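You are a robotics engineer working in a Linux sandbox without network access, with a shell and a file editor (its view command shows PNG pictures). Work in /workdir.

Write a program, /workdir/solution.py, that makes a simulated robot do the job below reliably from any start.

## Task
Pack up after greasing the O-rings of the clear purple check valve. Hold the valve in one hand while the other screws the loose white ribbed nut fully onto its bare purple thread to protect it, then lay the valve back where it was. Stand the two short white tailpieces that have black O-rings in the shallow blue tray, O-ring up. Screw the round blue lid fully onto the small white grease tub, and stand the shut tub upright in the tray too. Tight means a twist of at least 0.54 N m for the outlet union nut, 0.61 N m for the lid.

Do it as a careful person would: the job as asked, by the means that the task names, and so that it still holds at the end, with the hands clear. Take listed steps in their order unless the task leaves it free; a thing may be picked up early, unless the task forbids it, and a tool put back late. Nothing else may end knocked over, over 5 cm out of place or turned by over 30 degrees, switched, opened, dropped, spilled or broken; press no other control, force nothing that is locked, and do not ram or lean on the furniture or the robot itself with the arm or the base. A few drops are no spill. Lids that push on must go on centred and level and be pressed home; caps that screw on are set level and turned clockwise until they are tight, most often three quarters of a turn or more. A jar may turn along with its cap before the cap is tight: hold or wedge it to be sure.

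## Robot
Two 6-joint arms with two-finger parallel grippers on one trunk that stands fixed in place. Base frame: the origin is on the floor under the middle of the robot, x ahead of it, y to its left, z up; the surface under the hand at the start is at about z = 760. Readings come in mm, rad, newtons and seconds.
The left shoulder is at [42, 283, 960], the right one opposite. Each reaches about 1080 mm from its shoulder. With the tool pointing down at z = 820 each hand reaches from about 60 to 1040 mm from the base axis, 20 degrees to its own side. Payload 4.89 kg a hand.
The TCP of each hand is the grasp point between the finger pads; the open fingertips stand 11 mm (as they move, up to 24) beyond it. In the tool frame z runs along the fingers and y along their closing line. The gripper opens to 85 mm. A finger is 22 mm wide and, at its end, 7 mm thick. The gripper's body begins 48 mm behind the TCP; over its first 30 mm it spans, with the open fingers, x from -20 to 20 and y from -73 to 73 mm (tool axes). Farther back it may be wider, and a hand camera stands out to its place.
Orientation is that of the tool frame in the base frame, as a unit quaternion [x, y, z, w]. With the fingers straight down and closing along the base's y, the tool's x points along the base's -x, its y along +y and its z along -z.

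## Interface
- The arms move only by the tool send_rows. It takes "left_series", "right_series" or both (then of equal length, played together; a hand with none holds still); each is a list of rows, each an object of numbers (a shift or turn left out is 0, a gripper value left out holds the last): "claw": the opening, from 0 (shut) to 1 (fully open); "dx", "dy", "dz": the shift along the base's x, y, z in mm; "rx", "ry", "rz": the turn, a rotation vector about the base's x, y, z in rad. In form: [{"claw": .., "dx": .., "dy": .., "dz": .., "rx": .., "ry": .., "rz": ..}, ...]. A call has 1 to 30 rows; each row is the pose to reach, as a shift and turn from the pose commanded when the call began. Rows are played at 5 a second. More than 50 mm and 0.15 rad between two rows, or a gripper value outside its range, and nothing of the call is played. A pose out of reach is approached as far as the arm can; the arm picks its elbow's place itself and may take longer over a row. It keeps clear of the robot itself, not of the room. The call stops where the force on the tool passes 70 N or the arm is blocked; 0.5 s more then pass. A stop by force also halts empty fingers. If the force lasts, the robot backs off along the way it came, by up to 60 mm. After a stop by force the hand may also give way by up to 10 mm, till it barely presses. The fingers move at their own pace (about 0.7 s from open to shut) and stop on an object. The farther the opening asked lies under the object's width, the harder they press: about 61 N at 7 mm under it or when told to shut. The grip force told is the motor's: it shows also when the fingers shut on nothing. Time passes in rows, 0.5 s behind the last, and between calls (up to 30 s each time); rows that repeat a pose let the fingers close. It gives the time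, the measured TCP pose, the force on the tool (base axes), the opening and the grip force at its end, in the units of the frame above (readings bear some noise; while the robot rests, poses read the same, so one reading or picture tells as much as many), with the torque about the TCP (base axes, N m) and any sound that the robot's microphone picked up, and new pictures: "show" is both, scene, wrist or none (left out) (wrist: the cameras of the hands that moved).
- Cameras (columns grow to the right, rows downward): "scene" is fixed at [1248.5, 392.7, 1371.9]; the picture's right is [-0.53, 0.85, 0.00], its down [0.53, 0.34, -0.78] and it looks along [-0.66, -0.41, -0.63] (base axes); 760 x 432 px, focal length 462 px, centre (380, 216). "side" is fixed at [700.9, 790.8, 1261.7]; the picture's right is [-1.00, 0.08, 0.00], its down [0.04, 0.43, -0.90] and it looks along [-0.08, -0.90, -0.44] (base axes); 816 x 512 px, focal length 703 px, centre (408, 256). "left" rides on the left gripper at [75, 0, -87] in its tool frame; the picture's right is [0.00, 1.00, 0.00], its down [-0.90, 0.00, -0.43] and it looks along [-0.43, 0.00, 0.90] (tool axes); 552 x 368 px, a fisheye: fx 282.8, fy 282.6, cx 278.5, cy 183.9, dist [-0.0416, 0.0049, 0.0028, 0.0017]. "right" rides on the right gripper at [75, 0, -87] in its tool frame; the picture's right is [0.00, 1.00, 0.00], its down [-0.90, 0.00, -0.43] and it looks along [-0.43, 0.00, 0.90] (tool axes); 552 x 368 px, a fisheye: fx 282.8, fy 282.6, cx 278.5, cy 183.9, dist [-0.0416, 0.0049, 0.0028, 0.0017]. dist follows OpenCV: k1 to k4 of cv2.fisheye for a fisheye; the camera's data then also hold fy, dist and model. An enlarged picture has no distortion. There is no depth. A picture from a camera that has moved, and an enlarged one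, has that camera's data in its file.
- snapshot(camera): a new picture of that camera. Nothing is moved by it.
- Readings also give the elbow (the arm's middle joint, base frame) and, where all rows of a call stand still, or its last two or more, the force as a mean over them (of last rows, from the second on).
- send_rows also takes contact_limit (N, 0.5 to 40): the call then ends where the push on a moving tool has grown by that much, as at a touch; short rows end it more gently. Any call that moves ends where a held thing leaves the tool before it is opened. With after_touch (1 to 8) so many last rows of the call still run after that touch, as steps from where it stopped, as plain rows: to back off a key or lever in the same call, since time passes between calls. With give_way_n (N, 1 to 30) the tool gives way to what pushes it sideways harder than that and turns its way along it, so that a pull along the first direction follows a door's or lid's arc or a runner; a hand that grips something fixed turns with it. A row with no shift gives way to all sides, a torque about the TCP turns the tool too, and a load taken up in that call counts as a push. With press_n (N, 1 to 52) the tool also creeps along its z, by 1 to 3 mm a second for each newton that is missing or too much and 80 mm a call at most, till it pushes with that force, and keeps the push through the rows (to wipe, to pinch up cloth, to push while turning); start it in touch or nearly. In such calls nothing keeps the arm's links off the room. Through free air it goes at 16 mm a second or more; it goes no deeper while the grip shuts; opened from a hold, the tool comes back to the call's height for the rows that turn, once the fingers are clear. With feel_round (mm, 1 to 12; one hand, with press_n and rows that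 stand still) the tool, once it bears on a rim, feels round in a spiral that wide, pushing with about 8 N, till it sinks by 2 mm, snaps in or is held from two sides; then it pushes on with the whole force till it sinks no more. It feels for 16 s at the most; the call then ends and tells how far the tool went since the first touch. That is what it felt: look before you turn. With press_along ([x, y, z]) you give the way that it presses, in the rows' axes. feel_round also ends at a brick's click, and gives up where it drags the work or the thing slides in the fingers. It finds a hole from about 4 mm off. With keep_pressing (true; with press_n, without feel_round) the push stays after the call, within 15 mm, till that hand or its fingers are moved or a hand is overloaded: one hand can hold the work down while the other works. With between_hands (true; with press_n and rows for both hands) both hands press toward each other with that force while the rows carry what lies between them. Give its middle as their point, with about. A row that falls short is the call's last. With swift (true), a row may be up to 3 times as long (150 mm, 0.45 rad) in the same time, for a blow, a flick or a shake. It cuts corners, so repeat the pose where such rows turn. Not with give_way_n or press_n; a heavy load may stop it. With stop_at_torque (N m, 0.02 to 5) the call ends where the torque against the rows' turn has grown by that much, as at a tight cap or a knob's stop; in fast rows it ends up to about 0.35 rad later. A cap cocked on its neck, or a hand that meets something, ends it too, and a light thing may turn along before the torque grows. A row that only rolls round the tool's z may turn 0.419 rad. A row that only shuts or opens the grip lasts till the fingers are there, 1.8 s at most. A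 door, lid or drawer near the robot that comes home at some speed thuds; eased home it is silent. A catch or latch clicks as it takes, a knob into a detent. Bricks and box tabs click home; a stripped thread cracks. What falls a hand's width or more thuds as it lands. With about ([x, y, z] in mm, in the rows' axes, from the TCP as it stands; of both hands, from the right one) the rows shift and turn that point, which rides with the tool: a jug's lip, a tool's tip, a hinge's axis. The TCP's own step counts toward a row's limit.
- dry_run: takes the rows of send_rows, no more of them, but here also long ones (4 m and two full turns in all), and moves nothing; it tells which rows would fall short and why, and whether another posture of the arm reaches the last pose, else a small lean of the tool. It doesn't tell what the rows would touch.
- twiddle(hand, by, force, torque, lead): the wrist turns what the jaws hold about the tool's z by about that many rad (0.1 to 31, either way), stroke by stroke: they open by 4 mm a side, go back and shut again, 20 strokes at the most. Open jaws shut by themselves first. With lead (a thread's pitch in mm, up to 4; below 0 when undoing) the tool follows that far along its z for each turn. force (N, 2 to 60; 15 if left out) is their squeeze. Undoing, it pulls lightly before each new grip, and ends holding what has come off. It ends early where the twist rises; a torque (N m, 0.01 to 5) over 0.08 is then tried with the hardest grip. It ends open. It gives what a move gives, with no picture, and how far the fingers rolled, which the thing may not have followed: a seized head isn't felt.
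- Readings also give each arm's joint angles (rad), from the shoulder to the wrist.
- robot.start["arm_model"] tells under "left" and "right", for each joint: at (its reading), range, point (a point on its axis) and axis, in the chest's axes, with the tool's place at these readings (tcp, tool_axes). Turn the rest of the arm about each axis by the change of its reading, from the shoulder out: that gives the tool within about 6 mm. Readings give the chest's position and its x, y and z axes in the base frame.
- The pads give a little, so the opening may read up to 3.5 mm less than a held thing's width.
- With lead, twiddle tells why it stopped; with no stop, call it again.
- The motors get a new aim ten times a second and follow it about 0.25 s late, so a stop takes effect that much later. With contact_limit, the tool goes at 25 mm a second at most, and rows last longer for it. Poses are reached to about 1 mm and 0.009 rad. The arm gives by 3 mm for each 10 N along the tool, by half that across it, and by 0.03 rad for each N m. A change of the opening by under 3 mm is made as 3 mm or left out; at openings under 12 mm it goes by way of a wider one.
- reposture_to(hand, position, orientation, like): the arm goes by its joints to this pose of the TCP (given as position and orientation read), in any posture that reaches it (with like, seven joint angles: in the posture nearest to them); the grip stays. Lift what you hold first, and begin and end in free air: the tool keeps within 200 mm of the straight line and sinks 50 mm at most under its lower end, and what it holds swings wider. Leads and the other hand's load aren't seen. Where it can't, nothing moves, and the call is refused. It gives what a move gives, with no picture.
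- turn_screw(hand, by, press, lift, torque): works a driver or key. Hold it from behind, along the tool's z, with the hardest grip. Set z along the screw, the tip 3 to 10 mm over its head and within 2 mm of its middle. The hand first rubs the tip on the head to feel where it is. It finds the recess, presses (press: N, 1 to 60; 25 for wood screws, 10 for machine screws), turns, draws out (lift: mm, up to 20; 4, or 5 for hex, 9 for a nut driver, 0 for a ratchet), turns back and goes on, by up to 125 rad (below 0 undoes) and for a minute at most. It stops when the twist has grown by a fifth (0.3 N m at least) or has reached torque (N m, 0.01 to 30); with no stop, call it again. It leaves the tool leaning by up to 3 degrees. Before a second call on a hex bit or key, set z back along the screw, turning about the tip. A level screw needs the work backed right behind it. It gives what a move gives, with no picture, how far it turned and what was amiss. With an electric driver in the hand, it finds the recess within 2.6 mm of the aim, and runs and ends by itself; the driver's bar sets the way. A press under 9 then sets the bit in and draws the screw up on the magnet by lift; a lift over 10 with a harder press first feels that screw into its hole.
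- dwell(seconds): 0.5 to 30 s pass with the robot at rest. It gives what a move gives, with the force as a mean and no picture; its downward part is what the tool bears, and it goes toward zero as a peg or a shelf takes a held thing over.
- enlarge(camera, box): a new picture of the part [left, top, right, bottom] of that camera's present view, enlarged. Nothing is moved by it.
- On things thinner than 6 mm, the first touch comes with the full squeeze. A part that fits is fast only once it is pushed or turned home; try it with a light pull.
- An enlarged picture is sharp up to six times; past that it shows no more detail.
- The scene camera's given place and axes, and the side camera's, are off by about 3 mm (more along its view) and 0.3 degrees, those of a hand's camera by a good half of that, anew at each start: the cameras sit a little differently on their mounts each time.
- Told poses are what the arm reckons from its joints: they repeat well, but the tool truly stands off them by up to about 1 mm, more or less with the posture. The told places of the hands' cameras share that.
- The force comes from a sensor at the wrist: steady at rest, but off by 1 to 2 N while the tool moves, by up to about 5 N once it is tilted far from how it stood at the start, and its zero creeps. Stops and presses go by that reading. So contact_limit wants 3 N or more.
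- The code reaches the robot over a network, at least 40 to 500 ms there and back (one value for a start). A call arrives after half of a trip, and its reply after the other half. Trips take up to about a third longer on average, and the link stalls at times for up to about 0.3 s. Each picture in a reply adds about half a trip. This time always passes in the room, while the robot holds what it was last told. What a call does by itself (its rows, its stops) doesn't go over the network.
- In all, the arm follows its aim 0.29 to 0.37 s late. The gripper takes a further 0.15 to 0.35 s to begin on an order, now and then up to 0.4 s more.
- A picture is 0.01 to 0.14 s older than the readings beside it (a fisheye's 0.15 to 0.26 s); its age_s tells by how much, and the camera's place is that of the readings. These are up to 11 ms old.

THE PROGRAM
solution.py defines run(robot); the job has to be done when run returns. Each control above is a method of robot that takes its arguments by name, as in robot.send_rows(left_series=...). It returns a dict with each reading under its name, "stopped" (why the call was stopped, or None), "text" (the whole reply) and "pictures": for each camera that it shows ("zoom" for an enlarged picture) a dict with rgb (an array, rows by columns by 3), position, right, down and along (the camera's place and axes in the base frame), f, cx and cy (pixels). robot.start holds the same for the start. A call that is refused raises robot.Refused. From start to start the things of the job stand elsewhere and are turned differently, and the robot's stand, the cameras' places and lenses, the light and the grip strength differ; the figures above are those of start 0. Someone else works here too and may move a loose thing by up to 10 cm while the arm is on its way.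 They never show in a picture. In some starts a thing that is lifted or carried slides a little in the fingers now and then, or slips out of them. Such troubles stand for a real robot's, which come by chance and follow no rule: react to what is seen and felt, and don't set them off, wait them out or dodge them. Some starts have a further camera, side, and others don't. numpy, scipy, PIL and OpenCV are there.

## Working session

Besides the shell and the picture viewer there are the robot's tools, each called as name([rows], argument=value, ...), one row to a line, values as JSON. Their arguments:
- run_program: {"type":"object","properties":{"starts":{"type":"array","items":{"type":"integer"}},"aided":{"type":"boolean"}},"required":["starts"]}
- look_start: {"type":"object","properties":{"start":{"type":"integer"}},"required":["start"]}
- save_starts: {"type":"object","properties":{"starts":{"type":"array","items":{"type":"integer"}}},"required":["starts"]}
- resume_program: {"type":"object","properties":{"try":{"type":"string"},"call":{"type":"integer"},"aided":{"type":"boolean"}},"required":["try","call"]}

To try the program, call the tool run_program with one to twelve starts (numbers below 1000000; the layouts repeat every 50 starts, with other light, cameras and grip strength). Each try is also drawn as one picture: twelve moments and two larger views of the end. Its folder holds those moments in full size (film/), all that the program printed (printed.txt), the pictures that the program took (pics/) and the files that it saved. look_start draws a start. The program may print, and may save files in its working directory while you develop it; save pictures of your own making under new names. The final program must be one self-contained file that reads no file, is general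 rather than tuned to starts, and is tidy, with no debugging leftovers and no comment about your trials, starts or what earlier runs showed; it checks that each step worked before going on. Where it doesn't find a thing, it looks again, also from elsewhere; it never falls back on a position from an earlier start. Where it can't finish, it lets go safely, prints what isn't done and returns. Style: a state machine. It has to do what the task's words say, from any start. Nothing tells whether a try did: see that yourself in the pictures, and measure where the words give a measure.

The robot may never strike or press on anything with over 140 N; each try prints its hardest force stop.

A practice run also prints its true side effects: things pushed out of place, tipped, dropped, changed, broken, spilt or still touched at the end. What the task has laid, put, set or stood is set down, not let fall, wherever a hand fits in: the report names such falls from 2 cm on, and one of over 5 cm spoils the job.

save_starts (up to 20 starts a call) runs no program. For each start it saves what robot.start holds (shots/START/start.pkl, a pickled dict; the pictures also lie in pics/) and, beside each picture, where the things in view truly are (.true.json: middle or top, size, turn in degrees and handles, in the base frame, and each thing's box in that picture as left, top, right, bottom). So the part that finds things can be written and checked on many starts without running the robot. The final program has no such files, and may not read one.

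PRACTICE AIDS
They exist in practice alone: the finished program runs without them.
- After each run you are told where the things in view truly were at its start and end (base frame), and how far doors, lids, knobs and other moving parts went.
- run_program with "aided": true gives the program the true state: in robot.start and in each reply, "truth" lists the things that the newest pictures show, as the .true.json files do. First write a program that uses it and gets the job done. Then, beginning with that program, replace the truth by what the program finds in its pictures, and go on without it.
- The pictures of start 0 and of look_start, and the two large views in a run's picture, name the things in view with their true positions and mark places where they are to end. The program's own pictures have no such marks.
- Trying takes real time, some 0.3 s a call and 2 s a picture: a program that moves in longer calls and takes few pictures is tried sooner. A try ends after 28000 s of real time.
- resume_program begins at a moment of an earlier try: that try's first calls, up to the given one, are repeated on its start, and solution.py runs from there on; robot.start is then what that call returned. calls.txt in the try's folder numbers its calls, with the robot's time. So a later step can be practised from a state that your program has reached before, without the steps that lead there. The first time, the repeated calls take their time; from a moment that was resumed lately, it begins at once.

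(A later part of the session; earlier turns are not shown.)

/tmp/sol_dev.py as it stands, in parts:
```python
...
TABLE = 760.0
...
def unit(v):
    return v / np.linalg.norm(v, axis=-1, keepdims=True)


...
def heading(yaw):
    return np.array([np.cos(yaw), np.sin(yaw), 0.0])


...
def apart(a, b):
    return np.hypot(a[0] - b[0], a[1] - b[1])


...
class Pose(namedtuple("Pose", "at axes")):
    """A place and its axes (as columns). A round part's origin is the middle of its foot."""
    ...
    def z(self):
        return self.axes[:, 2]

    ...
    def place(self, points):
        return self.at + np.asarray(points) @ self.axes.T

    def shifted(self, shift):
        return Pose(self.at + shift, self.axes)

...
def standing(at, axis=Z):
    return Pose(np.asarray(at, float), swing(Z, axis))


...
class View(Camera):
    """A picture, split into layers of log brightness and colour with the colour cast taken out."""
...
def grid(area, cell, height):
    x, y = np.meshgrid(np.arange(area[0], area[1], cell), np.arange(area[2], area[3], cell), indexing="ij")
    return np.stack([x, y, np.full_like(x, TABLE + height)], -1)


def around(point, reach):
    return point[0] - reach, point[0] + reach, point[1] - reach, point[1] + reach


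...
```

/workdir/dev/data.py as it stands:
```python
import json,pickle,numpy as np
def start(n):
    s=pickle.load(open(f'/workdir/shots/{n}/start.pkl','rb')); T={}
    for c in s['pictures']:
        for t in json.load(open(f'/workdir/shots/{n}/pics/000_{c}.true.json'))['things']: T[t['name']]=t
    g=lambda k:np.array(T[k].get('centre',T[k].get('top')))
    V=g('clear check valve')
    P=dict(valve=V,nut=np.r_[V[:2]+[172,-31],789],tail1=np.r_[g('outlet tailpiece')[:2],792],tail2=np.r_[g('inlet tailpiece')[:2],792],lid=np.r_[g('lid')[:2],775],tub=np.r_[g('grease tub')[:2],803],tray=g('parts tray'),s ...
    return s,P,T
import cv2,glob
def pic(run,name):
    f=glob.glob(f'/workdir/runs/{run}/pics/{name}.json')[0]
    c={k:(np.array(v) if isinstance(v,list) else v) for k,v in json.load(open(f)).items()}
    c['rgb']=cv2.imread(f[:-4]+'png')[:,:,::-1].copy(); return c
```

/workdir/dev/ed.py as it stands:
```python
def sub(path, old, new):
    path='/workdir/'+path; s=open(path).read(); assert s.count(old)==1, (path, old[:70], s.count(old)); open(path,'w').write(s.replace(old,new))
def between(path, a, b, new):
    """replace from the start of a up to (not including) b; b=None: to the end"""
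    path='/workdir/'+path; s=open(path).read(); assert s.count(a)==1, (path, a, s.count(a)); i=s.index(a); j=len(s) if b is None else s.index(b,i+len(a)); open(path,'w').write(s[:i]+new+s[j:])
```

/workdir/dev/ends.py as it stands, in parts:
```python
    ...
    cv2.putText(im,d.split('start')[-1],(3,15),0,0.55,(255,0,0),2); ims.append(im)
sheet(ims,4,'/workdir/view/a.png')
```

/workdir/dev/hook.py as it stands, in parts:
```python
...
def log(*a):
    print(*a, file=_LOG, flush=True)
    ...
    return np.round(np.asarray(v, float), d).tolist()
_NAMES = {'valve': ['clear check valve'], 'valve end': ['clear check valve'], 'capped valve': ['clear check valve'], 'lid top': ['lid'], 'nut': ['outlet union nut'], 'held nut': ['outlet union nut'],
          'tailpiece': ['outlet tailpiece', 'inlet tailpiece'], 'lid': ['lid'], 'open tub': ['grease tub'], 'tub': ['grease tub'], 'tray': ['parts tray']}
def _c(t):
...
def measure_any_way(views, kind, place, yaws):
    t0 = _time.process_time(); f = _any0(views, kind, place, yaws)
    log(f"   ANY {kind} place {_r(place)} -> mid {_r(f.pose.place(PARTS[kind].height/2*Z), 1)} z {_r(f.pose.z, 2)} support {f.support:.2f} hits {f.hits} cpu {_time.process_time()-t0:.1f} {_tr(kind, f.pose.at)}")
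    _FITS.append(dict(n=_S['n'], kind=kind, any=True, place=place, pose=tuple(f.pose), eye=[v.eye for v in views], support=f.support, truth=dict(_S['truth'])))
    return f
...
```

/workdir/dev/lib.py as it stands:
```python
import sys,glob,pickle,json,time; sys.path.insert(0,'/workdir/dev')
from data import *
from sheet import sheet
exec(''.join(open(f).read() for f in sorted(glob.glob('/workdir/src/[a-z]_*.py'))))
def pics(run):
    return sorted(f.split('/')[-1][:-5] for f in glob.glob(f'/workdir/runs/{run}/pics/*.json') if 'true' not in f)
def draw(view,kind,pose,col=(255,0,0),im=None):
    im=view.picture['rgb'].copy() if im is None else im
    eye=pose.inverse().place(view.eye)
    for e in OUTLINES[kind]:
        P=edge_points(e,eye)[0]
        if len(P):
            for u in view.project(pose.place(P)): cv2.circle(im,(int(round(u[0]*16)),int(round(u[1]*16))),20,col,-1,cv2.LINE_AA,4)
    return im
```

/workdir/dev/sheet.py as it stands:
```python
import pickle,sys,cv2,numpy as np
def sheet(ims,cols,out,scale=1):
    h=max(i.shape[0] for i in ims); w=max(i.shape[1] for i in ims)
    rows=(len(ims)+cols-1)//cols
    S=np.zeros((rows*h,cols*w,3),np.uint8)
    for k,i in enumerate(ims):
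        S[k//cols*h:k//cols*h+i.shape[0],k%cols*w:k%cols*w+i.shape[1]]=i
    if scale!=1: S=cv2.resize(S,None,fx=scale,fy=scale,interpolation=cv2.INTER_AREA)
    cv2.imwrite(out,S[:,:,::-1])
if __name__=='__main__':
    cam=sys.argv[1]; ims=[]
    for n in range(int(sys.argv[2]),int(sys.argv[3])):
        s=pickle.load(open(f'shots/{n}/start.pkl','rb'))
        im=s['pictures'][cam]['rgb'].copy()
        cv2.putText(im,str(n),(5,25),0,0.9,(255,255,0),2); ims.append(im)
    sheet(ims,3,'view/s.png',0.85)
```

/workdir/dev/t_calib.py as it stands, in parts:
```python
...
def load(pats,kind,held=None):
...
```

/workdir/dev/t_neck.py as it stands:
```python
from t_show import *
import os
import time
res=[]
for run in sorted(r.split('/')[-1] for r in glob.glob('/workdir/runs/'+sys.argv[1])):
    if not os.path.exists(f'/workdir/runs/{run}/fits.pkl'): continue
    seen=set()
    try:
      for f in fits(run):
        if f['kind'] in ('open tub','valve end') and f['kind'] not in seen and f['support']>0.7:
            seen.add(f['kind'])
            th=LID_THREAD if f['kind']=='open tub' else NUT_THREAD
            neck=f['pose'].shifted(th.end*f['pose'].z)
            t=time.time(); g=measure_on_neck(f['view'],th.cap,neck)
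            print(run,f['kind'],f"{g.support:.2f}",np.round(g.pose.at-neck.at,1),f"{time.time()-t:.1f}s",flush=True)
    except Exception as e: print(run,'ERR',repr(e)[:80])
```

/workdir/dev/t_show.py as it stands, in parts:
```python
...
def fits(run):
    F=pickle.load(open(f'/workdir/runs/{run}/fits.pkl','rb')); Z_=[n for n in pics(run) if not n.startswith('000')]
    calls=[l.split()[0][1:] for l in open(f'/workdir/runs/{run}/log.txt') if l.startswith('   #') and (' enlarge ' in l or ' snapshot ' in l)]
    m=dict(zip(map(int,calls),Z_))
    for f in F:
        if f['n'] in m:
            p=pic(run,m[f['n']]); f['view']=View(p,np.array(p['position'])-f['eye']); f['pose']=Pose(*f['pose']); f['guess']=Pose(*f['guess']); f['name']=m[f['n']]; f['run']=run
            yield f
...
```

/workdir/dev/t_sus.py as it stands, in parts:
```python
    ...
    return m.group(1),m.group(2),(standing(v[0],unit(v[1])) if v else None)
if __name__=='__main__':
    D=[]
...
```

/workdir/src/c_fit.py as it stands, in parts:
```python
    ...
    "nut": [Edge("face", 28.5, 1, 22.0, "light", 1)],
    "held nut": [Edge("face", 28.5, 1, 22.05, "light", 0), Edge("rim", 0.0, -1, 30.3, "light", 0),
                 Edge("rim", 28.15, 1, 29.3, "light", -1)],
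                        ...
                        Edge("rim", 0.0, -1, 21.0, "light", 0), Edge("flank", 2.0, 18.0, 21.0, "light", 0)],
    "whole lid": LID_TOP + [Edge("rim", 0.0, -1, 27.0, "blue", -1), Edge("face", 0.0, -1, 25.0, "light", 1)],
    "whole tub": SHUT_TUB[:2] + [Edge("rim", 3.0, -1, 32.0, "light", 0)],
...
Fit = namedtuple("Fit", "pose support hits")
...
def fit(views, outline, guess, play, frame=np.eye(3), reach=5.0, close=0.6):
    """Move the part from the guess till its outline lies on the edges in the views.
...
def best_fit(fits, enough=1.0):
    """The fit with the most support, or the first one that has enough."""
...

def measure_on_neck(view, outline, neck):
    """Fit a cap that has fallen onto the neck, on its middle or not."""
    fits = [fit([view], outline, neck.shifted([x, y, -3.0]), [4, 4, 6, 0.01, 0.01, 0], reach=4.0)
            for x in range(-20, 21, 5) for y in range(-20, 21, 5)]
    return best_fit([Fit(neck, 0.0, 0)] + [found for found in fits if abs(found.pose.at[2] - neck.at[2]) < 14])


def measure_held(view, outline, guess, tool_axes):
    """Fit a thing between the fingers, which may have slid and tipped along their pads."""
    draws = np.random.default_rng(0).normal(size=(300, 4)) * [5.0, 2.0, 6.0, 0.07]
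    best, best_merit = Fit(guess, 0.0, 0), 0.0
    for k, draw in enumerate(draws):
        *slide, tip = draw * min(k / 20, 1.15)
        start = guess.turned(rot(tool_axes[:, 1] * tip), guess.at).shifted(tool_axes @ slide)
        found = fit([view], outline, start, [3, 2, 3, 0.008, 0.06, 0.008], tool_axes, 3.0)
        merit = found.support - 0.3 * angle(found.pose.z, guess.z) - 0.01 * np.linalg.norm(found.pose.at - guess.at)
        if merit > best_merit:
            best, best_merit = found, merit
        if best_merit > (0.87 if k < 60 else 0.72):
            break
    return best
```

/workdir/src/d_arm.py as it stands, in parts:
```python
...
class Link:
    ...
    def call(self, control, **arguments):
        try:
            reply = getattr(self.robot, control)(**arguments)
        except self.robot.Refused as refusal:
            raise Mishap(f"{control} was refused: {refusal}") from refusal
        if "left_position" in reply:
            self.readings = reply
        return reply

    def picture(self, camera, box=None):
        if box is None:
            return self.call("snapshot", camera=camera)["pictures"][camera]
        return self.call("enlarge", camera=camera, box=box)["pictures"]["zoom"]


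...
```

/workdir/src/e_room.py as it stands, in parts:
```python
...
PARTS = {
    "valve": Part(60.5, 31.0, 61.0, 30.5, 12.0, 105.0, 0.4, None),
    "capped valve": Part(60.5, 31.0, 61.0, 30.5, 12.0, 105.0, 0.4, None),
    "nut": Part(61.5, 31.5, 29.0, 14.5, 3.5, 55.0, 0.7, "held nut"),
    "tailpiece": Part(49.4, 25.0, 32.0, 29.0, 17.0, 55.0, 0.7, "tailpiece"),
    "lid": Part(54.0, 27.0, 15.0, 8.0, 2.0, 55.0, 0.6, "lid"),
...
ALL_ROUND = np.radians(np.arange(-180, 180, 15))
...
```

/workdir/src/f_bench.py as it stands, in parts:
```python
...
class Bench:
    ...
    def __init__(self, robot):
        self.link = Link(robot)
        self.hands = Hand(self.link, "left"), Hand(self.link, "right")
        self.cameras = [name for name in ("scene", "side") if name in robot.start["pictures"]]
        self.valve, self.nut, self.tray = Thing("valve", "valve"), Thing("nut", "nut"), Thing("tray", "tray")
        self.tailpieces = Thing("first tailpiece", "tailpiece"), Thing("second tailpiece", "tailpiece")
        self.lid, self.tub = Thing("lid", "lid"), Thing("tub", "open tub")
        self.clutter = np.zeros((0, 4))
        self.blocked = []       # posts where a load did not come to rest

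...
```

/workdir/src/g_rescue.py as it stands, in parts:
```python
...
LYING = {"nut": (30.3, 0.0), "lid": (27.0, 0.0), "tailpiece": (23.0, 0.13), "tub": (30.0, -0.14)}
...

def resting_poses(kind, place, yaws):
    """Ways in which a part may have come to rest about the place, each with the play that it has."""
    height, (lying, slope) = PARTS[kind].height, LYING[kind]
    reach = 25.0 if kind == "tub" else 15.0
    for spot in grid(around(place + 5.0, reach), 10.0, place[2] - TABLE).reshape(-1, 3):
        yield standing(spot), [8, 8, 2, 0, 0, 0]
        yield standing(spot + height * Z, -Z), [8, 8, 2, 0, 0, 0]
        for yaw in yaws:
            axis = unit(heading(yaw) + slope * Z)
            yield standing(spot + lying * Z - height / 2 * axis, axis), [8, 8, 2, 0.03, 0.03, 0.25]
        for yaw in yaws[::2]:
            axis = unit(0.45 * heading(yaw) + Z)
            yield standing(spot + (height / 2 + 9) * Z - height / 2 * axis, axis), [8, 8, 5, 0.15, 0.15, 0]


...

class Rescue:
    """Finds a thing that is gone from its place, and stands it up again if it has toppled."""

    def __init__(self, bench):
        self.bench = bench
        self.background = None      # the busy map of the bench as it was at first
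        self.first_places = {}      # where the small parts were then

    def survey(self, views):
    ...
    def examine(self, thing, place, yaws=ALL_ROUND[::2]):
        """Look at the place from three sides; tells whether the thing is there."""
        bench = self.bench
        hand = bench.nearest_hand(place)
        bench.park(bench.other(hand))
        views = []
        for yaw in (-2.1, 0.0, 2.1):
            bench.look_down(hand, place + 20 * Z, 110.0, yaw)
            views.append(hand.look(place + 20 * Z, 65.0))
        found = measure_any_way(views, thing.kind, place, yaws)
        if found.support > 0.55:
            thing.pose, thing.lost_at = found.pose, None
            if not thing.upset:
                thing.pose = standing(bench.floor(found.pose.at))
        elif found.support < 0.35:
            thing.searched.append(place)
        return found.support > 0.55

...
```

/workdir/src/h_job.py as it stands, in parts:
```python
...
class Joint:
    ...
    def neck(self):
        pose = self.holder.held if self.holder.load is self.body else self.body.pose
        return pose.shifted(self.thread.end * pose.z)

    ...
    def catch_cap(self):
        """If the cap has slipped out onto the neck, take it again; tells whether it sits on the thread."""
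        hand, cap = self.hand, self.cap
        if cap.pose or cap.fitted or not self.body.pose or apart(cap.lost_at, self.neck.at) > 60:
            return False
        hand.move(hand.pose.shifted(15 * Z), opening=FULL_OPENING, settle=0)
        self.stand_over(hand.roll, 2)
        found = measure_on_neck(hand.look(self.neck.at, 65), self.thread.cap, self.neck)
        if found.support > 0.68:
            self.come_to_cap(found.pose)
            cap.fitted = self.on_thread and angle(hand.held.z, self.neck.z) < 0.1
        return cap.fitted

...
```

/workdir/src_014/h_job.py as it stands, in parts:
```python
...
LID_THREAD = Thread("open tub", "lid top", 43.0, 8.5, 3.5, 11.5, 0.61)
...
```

```bash
cd /workdir/dev && cat > t_any.py <<'E'
# re-run measure_any_way on the logged examine views
from lib import *
import os
def anys(run):
    F=pickle.load(open(f'/workdir/runs/{run}/fits.pkl','rb')); Z_=[n for n in pics(run) if not n.startswith('000')]
    calls=[int(l.split()[0][1:]) for l in open(f'/workdir/runs/{run}/log.txt') if l.startswith('   #') and (' enlarge ' in l or ' snapshot ' in l)]
    for f in F:
        if f.get('any') and f['n'] in calls:
            i=calls.index(f['n']); ps=[pic(run,n) for n in Z_[i-2:i+1]]
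            f['views']=[View(p,np.array(p['position'])-e) for p,e in zip(ps,f['eye'])]; f['run']=run; yield f
NAMES={'nut':['outlet union nut'],'lid':['lid'],'tub':['grease tub'],'tailpiece':['outlet tailpiece','inlet tailpiece']}
def truth(f):
    ts=[f['truth'][n] for n in NAMES[f['kind']] if n in f['truth']]
    if not ts: return None
    t=min(ts,key=lambda t:apart(t['centre'],f['place'])); return t['centre'],t.get('tilt')
if __name__=='__main__':
    for run in sorted(r.split('/')[-1] for p in sys.argv[1].split(',') for r in glob.glob('/workdir/runs/'+p)):
        if not os.path.exists(f'/workdir/runs/{run}/fits.pkl'): continue
        for f in anys(run):
            t=time.time(); g=measure_any_way(f['views'],f['kind'],f['place'],ALL_ROUND[::2])
            mid=g.pose.place(PARTS[f['kind']].height/2*Z); tr=truth(f)
            print(run,f['n'],f['kind'],f"old {f['support']:.2f} {np.degrees(np.arccos(f['pose'][1][2,2])):.0f} new {g.support:.2f} {np.degrees(np.arccos(g.pose.z[2])):.0f}",'TRUE',tr and (round(apart(mid,tr[0])),tr[1]),f'{time.time()-t:.0f}s',flush=True)
E
cat > t_x.py <<'E'
from t_any import *
f=next(anys('031_start263')); views=f['views']
for pose,play in list(resting_poses('lid',f['place'],ALL_ROUND[::2])):
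    if play[3]==0 and pose.z[2]>0.9:
        r=fit(views,'whole lid',pose,play,reach=9.0,close=1.5)
        fine=[fit([v],'whole lid',r.pose,[2,2,2,0,0,0],reach=3.0) for v in views]
        print(np.round(r.pose.at,1),round(r.support,2),r.hits,[(round(x.support,2),np.round(x.pose.at,1).tolist()) for x in fine])
rough=[fit(views,'whole lid',pose,play,reach=9.0,close=1.5) for pose,play in resting_poses('lid',f['place'],ALL_ROUND[::2])]
print([(round(r.hits*r.support),round(r.pose.z[2],2)) for r in sorted(rough,key=lambda r:-r.hits*r.support)[:16]])
ims=[]
for run,n in (('029_start1505',49),('031_start1505',49)):
    Z_=[n_ for n_ in pics(run) if not n_.startswith('000')]
    calls=[int(l.split()[0][1:]) for l in open(f'/workdir/runs/{run}/log.txt') if l.startswith('   #') and (' enlarge ' in l or ' snapshot ' in l)]
    p=pic(run,Z_[calls.index(n)]); v=View(p); neck=standing([600.3,-20.9,1041.9])
    for o in ('held nut','nut'):
        g=measure_on_neck(v,o,neck); print(run,o,round(g.support,2),np.round(g.pose.at-neck.at,1))
        ims.append(cv2.resize(draw(v,o,g.pose),(480,360),interpolation=cv2.INTER_AREA))
sheet(ims,2,'/workdir/view/a.png')
E
python t_x.py
```

```text
[465.1 -47.8 755.8] 0.82 172 [(0.94, [463.4, -45.0, 761.5]), (0.93, [463.2, -50.6, 761.5]), (0.94, [468.4, -48.1, 761.8])]
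[465.1 -47.8 755.8] 0.82 172 [(0.94, [463.4, -45.0, 761.5]), (0.93, [463.2, -50.6, 761.5]), (0.94, [468.4, -48.1, 761.8])]
[465.1 -47.8 755.8] 0.82 173 [(0.94, [463.4, -45.0, 761.5]), (0.93, [463.2, -50.6, 761.5]), (0.94, [468.4, -48.1, 761.8])]
[465.1 -47.8 755.8] 0.82 172 [(0.94, [463.4, -45.0, 761.5]), (0.93, [463.2, -50.6, 761.5]), (0.94, [468.4, -48.1, 761.8])]
[465.1 -47.8 755.8] 0.82 173 [(0.94, [463.4, -45.0, 761.5]), (0.93, [463.2, -50.6, 761.5]), (0.94, [468.4, -48.1, 761.8])]
[465.1 -47.8 755.8] 0.82 173 [(0.94, [463.4, -45.0, 761.5]), (0.93, [463.2, -50.6, 761.5]), (0.94, [468.4, -48.1, 761.8])]
[465.1 -47.8 755.8] 0.81 171 [(0.94, [463.4, -45.0, 761.5]), (0.93, [463.2, -50.6, 761.5]), (0.94, [468.4, -48.1, 761.8])]
[465.1 -47.8 755.8] 0.82 172 [(0.94, [463.4, -45.0, 761.5]), (0.93, [463.2, -50.6, 761.5]), (0.94, [468.4, -48.1, 761.8])]
[465.1 -47.8 755.8] 0.82 173 [(0.94, [463.4, -45.0, 761.6]), (0.93, [463.2, -50.6, 761.5]), (0.94, [468.4, -48.1, 761.8])]
[(179, np.float64(0.95)), (179, np.float64(0.95)), (176, np.float64(0.95)), (176, np.float64(0.95)), (174, np.float64(0.95)), (174, np.float64(0.95)), (174, np.float64(0.95)), (172, np.float64(0.95)), (163, np.float64(0.94)), (163, np.float64(0.95)), (161, np.float64(0.95)), (161, np.float64(0.95)), (161, np.float64(0.98)), (159, np.float64(0.94)), (159, np.float64(0.94)), (159, np.float64(0.94))]
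029_start1505 held nut 0.74 [ 3.1 -0.6 -9.1]
029_start1505 nut 0.9 [  3.4  -0.8 -10.1]
031_start1505 held nut 0.62 [ 2.6  0.  -7.3]
031_start1505 nut 1.0 [  2.4  -0.1 -13.9]
```

View /workdir/view/a.png

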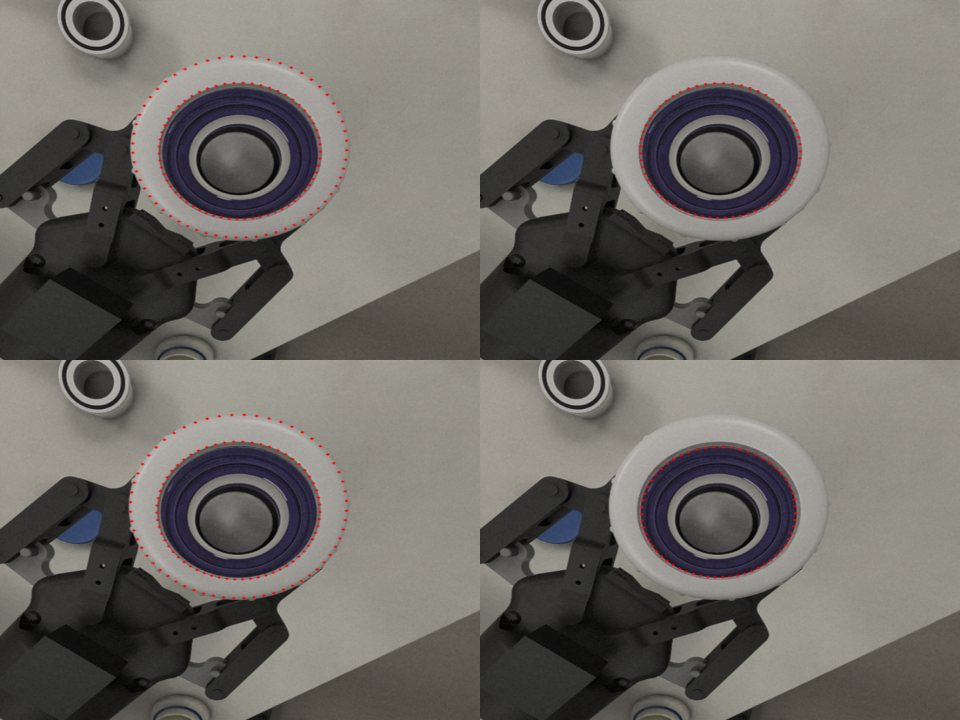

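```bash
cd /workdir && python - <<'E'
import sys; sys.path.insert(0,'dev')
from ed import *
between('src/g_rescue.py','def resting_poses(','class Rescue:','''def resting_ways(kind, yaws):
    """How a part may come to rest, each way as (height of its middle, directions of its axis, play)."""
    half, (lying, slope) = PARTS[kind].height / 2, LYING[kind]
    leaning = [unit(0.45 * heading(yaw) + Z) for yaw in yaws[::2]]
    ways = [(half, [Z], [8, 8, 2, 0, 0, 0]), (half, [-Z], [8, 8, 2, 0, 0, 0]),
            (lying, [unit(heading(yaw) + slope * Z) for yaw in yaws], [8, 8, 2, 0.03, 0.03, 0.25]),
            (half + 9, leaning, [8, 8, 5, 0.15, 0.15, 0])]
    askew_on_tub = LID_THREAD.end + 3, leaning, [8, 8, 5, 0.15, 0.15, 0]
    return ways + [askew_on_tub] * (kind == "lid")


def measure_any_way(views, kind, place, yaws):
    """Fit a part that stands, is upside down, or lies or leans with its top toward one of the yaws.

    The best rough fits of each way are refined in each view by itself, which takes up that view's camera error.
    """
    outline, fits = "whole " + kind, []
    spots = grid(around(place + 5.0, 25.0 if kind == "tub" else 15.0), 10.0, place[2] - TABLE).reshape(-1, 3)
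    for height, axes, play in resting_ways(kind, yaws):
        starts = [standing(spot + height * Z - PARTS[kind].height / 2 * axis, axis) for spot in spots for axis in axes]
        rough = [fit(views, outline, start, play, reach=9.0, close=1.5) for start in starts]
        for start in sorted(rough, key=lambda found: -found.hits * found.support)[:6]:
            poses, supports, hits = zip(*(fit([view], outline, start.pose, [2, 2, 2, 0, 0, 0], reach=3.0) for view in views))
            middle = np.mean([pose.at for pose in poses], axis=0)
            fits.append(Fit(Pose(middle, start.pose.axes), np.mean(supports), sum(hits)))
    return max(fits, key=lambda found: found.hits * found.support)


''')
between('src/c_fit.py','def measure_on_neck(','def measure_held(','''def measure_on_neck(view, outline, neck):
    """Fit a cap that has fallen level onto the neck, which may have shifted a little."""
    fits = [fit([view], outline, neck.shifted([x, y, -6.0]), [3, 3, 4, 0.01, 0.01, 0], reach=4.0)
            for x in range(-12, 13, 4) for y in range(-12, 13, 4)]
    return best_fit([Fit(neck, 0.0, 0)] + [found for found in fits if np.linalg.norm(found.pose.at - neck.at) < 19])


''')
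sub('src/h_job.py','found.support > 0.68','found.support > 0.55')
E
cd dev; sed -i 's/^f=next.*/#/; /^for pose,play/,/^print(\[(round/d' t_x.py; python t_x.py; (timeout 550 python t_any.py '031*' > /tmp/any1.txt 2>&1 &) ; timeout 500 python t_neck.py '01[89]*' | grep -v ERR | awk '{print $2,$3,$4}' | sort | uniq -c | sort -k4 -n | tail -8
```

```text
029_start1505 held nut 0.79 [ 3.1 -0.4 -8.8]
029_start1505 nut 1.0 [  2.6  -0.8 -14.1]
031_start1505 held nut 0.72 [ 3.2 -0.3 -9.7]
031_start1505 nut 1.0 [  2.4  -0.1 -13.8]
      2 valve end 0.45
      1 valve end 0.46
      7 valve end 0.47
      3 valve end 0.48
      3 valve end 0.49
      2 valve end 0.51
      2 valve end 0.52
      2 valve end 0.53
```

```bash
cd /workdir && sed -i 's/found.support > 0.55:\r\?$/&/' src/h_job.py && python - <<'E'
import sys; sys.path.insert(0,'dev')
from ed import *
sub('src/h_job.py','found.support > 0.55','found.support > 0.58')
E
sleep 420; cat /tmp/any1.txt
```

```text
031_start1003 47 lid old 0.96 180 new 0.96 180 TRUE (2, 180) 10s
031_start1003 92 lid old 0.98 180 new 0.98 180 TRUE (2, 180) 9s
031_start1003 111 lid old 0.89 91 new 0.89 91 TRUE (3, 91) 9s
031_start1003 130 lid old 0.87 90 new 0.87 90 TRUE (1, 90) 9s
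031_start1003 149 lid old 0.95 0 new 0.95 0 TRUE (2, 0) 9s
031_start1061 47 tailpiece old 0.90 82 new 0.90 82 TRUE (1, 82) 12s
031_start1077 47 tailpiece old 0.92 82 new 0.92 82 TRUE (1, 82) 11s
031_start1077 66 tailpiece old 0.96 0 new 0.96 0 TRUE (1, 0) 11s
031_start133 47 tailpiece old 0.87 82 new 0.87 82 TRUE (0, 82) 11s
031_start133 66 tailpiece old 0.96 0 new 0.96 0 TRUE (2, 0) 11s
031_start1505 70 nut old 0.00 0 new 0.00 0 TRUE (366, 90) 1s
031_start1505 77 nut old 0.22 90 new 0.22 90 TRUE (275, 90) 8s
031_start1505 84 nut old 0.25 92 new 0.25 92 TRUE (265, 90) 8s
031_start1505 103 nut old 0.20 90 new 0.20 90 TRUE (256, 90) 8s
031_start1505 110 nut old 0.10 92 new 0.10 92 TRUE (318, 90) 7s
031_start1505 117 nut old 0.09 89 new 0.09 89 TRUE (737, 90) 7s
031_start1505 136 nut old 0.17 88 new 0.17 88 TRUE (332, 90) 8s
031_start1505 143 nut old 0.36 27 new 0.36 27 TRUE (501, 90) 8s
031_start1505 162 nut old 0.35 0 new 0.36 92 TRUE (418, 90) 8s
031_start1556 205 lid old 0.49 27 new 0.87 24 TRUE (1, 24) 9s
031_start1556 212 lid old 0.36 90 new 0.91 24 TRUE (2, 24) 9s
031_start1556 219 lid old 0.37 91 new 0.90 25 TRUE (1, 24) 9s
031_start1556 226 lid old 0.00 0 new 0.00 0 TRUE (109, 24) 2s
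031_start1556 245 lid old 0.54 23 new 0.88 24 TRUE (2, 24) 9s
031_start1556 252 lid old 0.38 90 new 0.91 24 TRUE (2, 24) 9s
031_start1556 259 lid old 0.36 91 new 0.36 91 TRUE (18, 24) 9s
031_start1556 266 lid old 0.32 89 new 0.90 24 TRUE (1, 24) 8s
031_start1556 285 lid old 0.41 87 new 0.91 24 TRUE (1, 24) 9s
031_start1556 292 lid old 0.26 90 new 0.40 31 TRUE (5, 24) 8s
031_start1556 299 lid old 0.23 90 new 0.23 90 TRUE (440, 24) 8s
031_start1556 306 lid old 0.10 92 new 0.10 92 TRUE (348, 24) 2s
031_start1556 325 lid old 0.48 21 new 0.89 24 TRUE (2, 24) 8s
031_start1556 332 lid old 0.00 49 new 0.15 48 TRUE (543, 24) 3s
031_start1556 339 lid old 0.17 91 new 0.17 91 TRUE (622, 24) 7s
031_start1556 346 lid old 0.14 180 new 0.14 180 TRUE (653, 24) 7s
031_start1956 203 lid old 0.96 180 new 0.96 180 TRUE (1, 180) 9s
031_start1956 222 lid old 0.26 180 new 0.26 180 TRUE (21, 97) 9s
031_start1956 242 lid old 0.97 180 new 0.97 180 TRUE (29, 97) 9s
031_start1956 261 lid old 0.94 90 new 0.72 91 TRUE (2, 90) 10s
031_start1956 280 lid old 0.95 0 new 0.94 0 TRUE (1, 0) 8s
031_start211 47 nut old 0.00 0 new 0.00 0 TRUE (28, 133) 1s
031_start211 66 nut old 0.03 89 new 0.03 89 TRUE (329, 133) 3s
031_start211 73 nut old 0.31 90 new 0.29 90 TRUE (351, 133) 8s
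031_start211 80 nut old 0.35 22 new 0.35 22 TRUE (449, 133) 8s
031_start211 87 nut old 0.30 21 new 0.30 21 TRUE (398, 133) 9s
031_start211 106 nut old 0.31 180 new 0.31 180 TRUE (454, 133) 8s
031_start211 113 nut old 0.30 90 new 0.28 89 TRUE (455, 133) 8s
031_start211 132 nut old 0.11 51 new 0.11 51 TRUE (372, 133) 6s
031_start211 139 nut old 0.31 91 new 0.33 27 TRUE (430, 133) 7s
031_start263 47 lid old 0.70 19 new 0.94 0 TRUE (1, 0) 8s
031_start263 73 lid old 0.70 19 new 0.94 0 TRUE (1, 0) 8s
031_start263 99 lid old 0.71 17 new 0.94 0 TRUE (1, 0) 8s
031_start263 125 lid old 0.71 19 new 0.93 0 TRUE (1, 0) 8s
```

```bash
cd /workdir; wc -l src/*.py; ls runs | tail -30
```

```text
   98 src/a_head.py
  155 src/b_vision.py
  193 src/c_fit.py
  279 src/d_arm.py
  219 src/e_room.py
  307 src/f_bench.py
  196 src/g_rescue.py
  519 src/h_job.py
 1966 total
028_start1517
028_start1556
028_start1572
028_start1861
028_start1912
028_start1954
028_start1968
028_start1983
028_start709
029_start1505
029_start1556
029_start1572
029_start1720
029_start3001
029_start3002
029_start3004
029_start3006
029_start3008
029_start625
030_start1556
031_start1003
031_start1018
031_start1061
031_start1077
031_start133
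031_start1505
031_start1556
031_start1956
031_start211
031_start263
```

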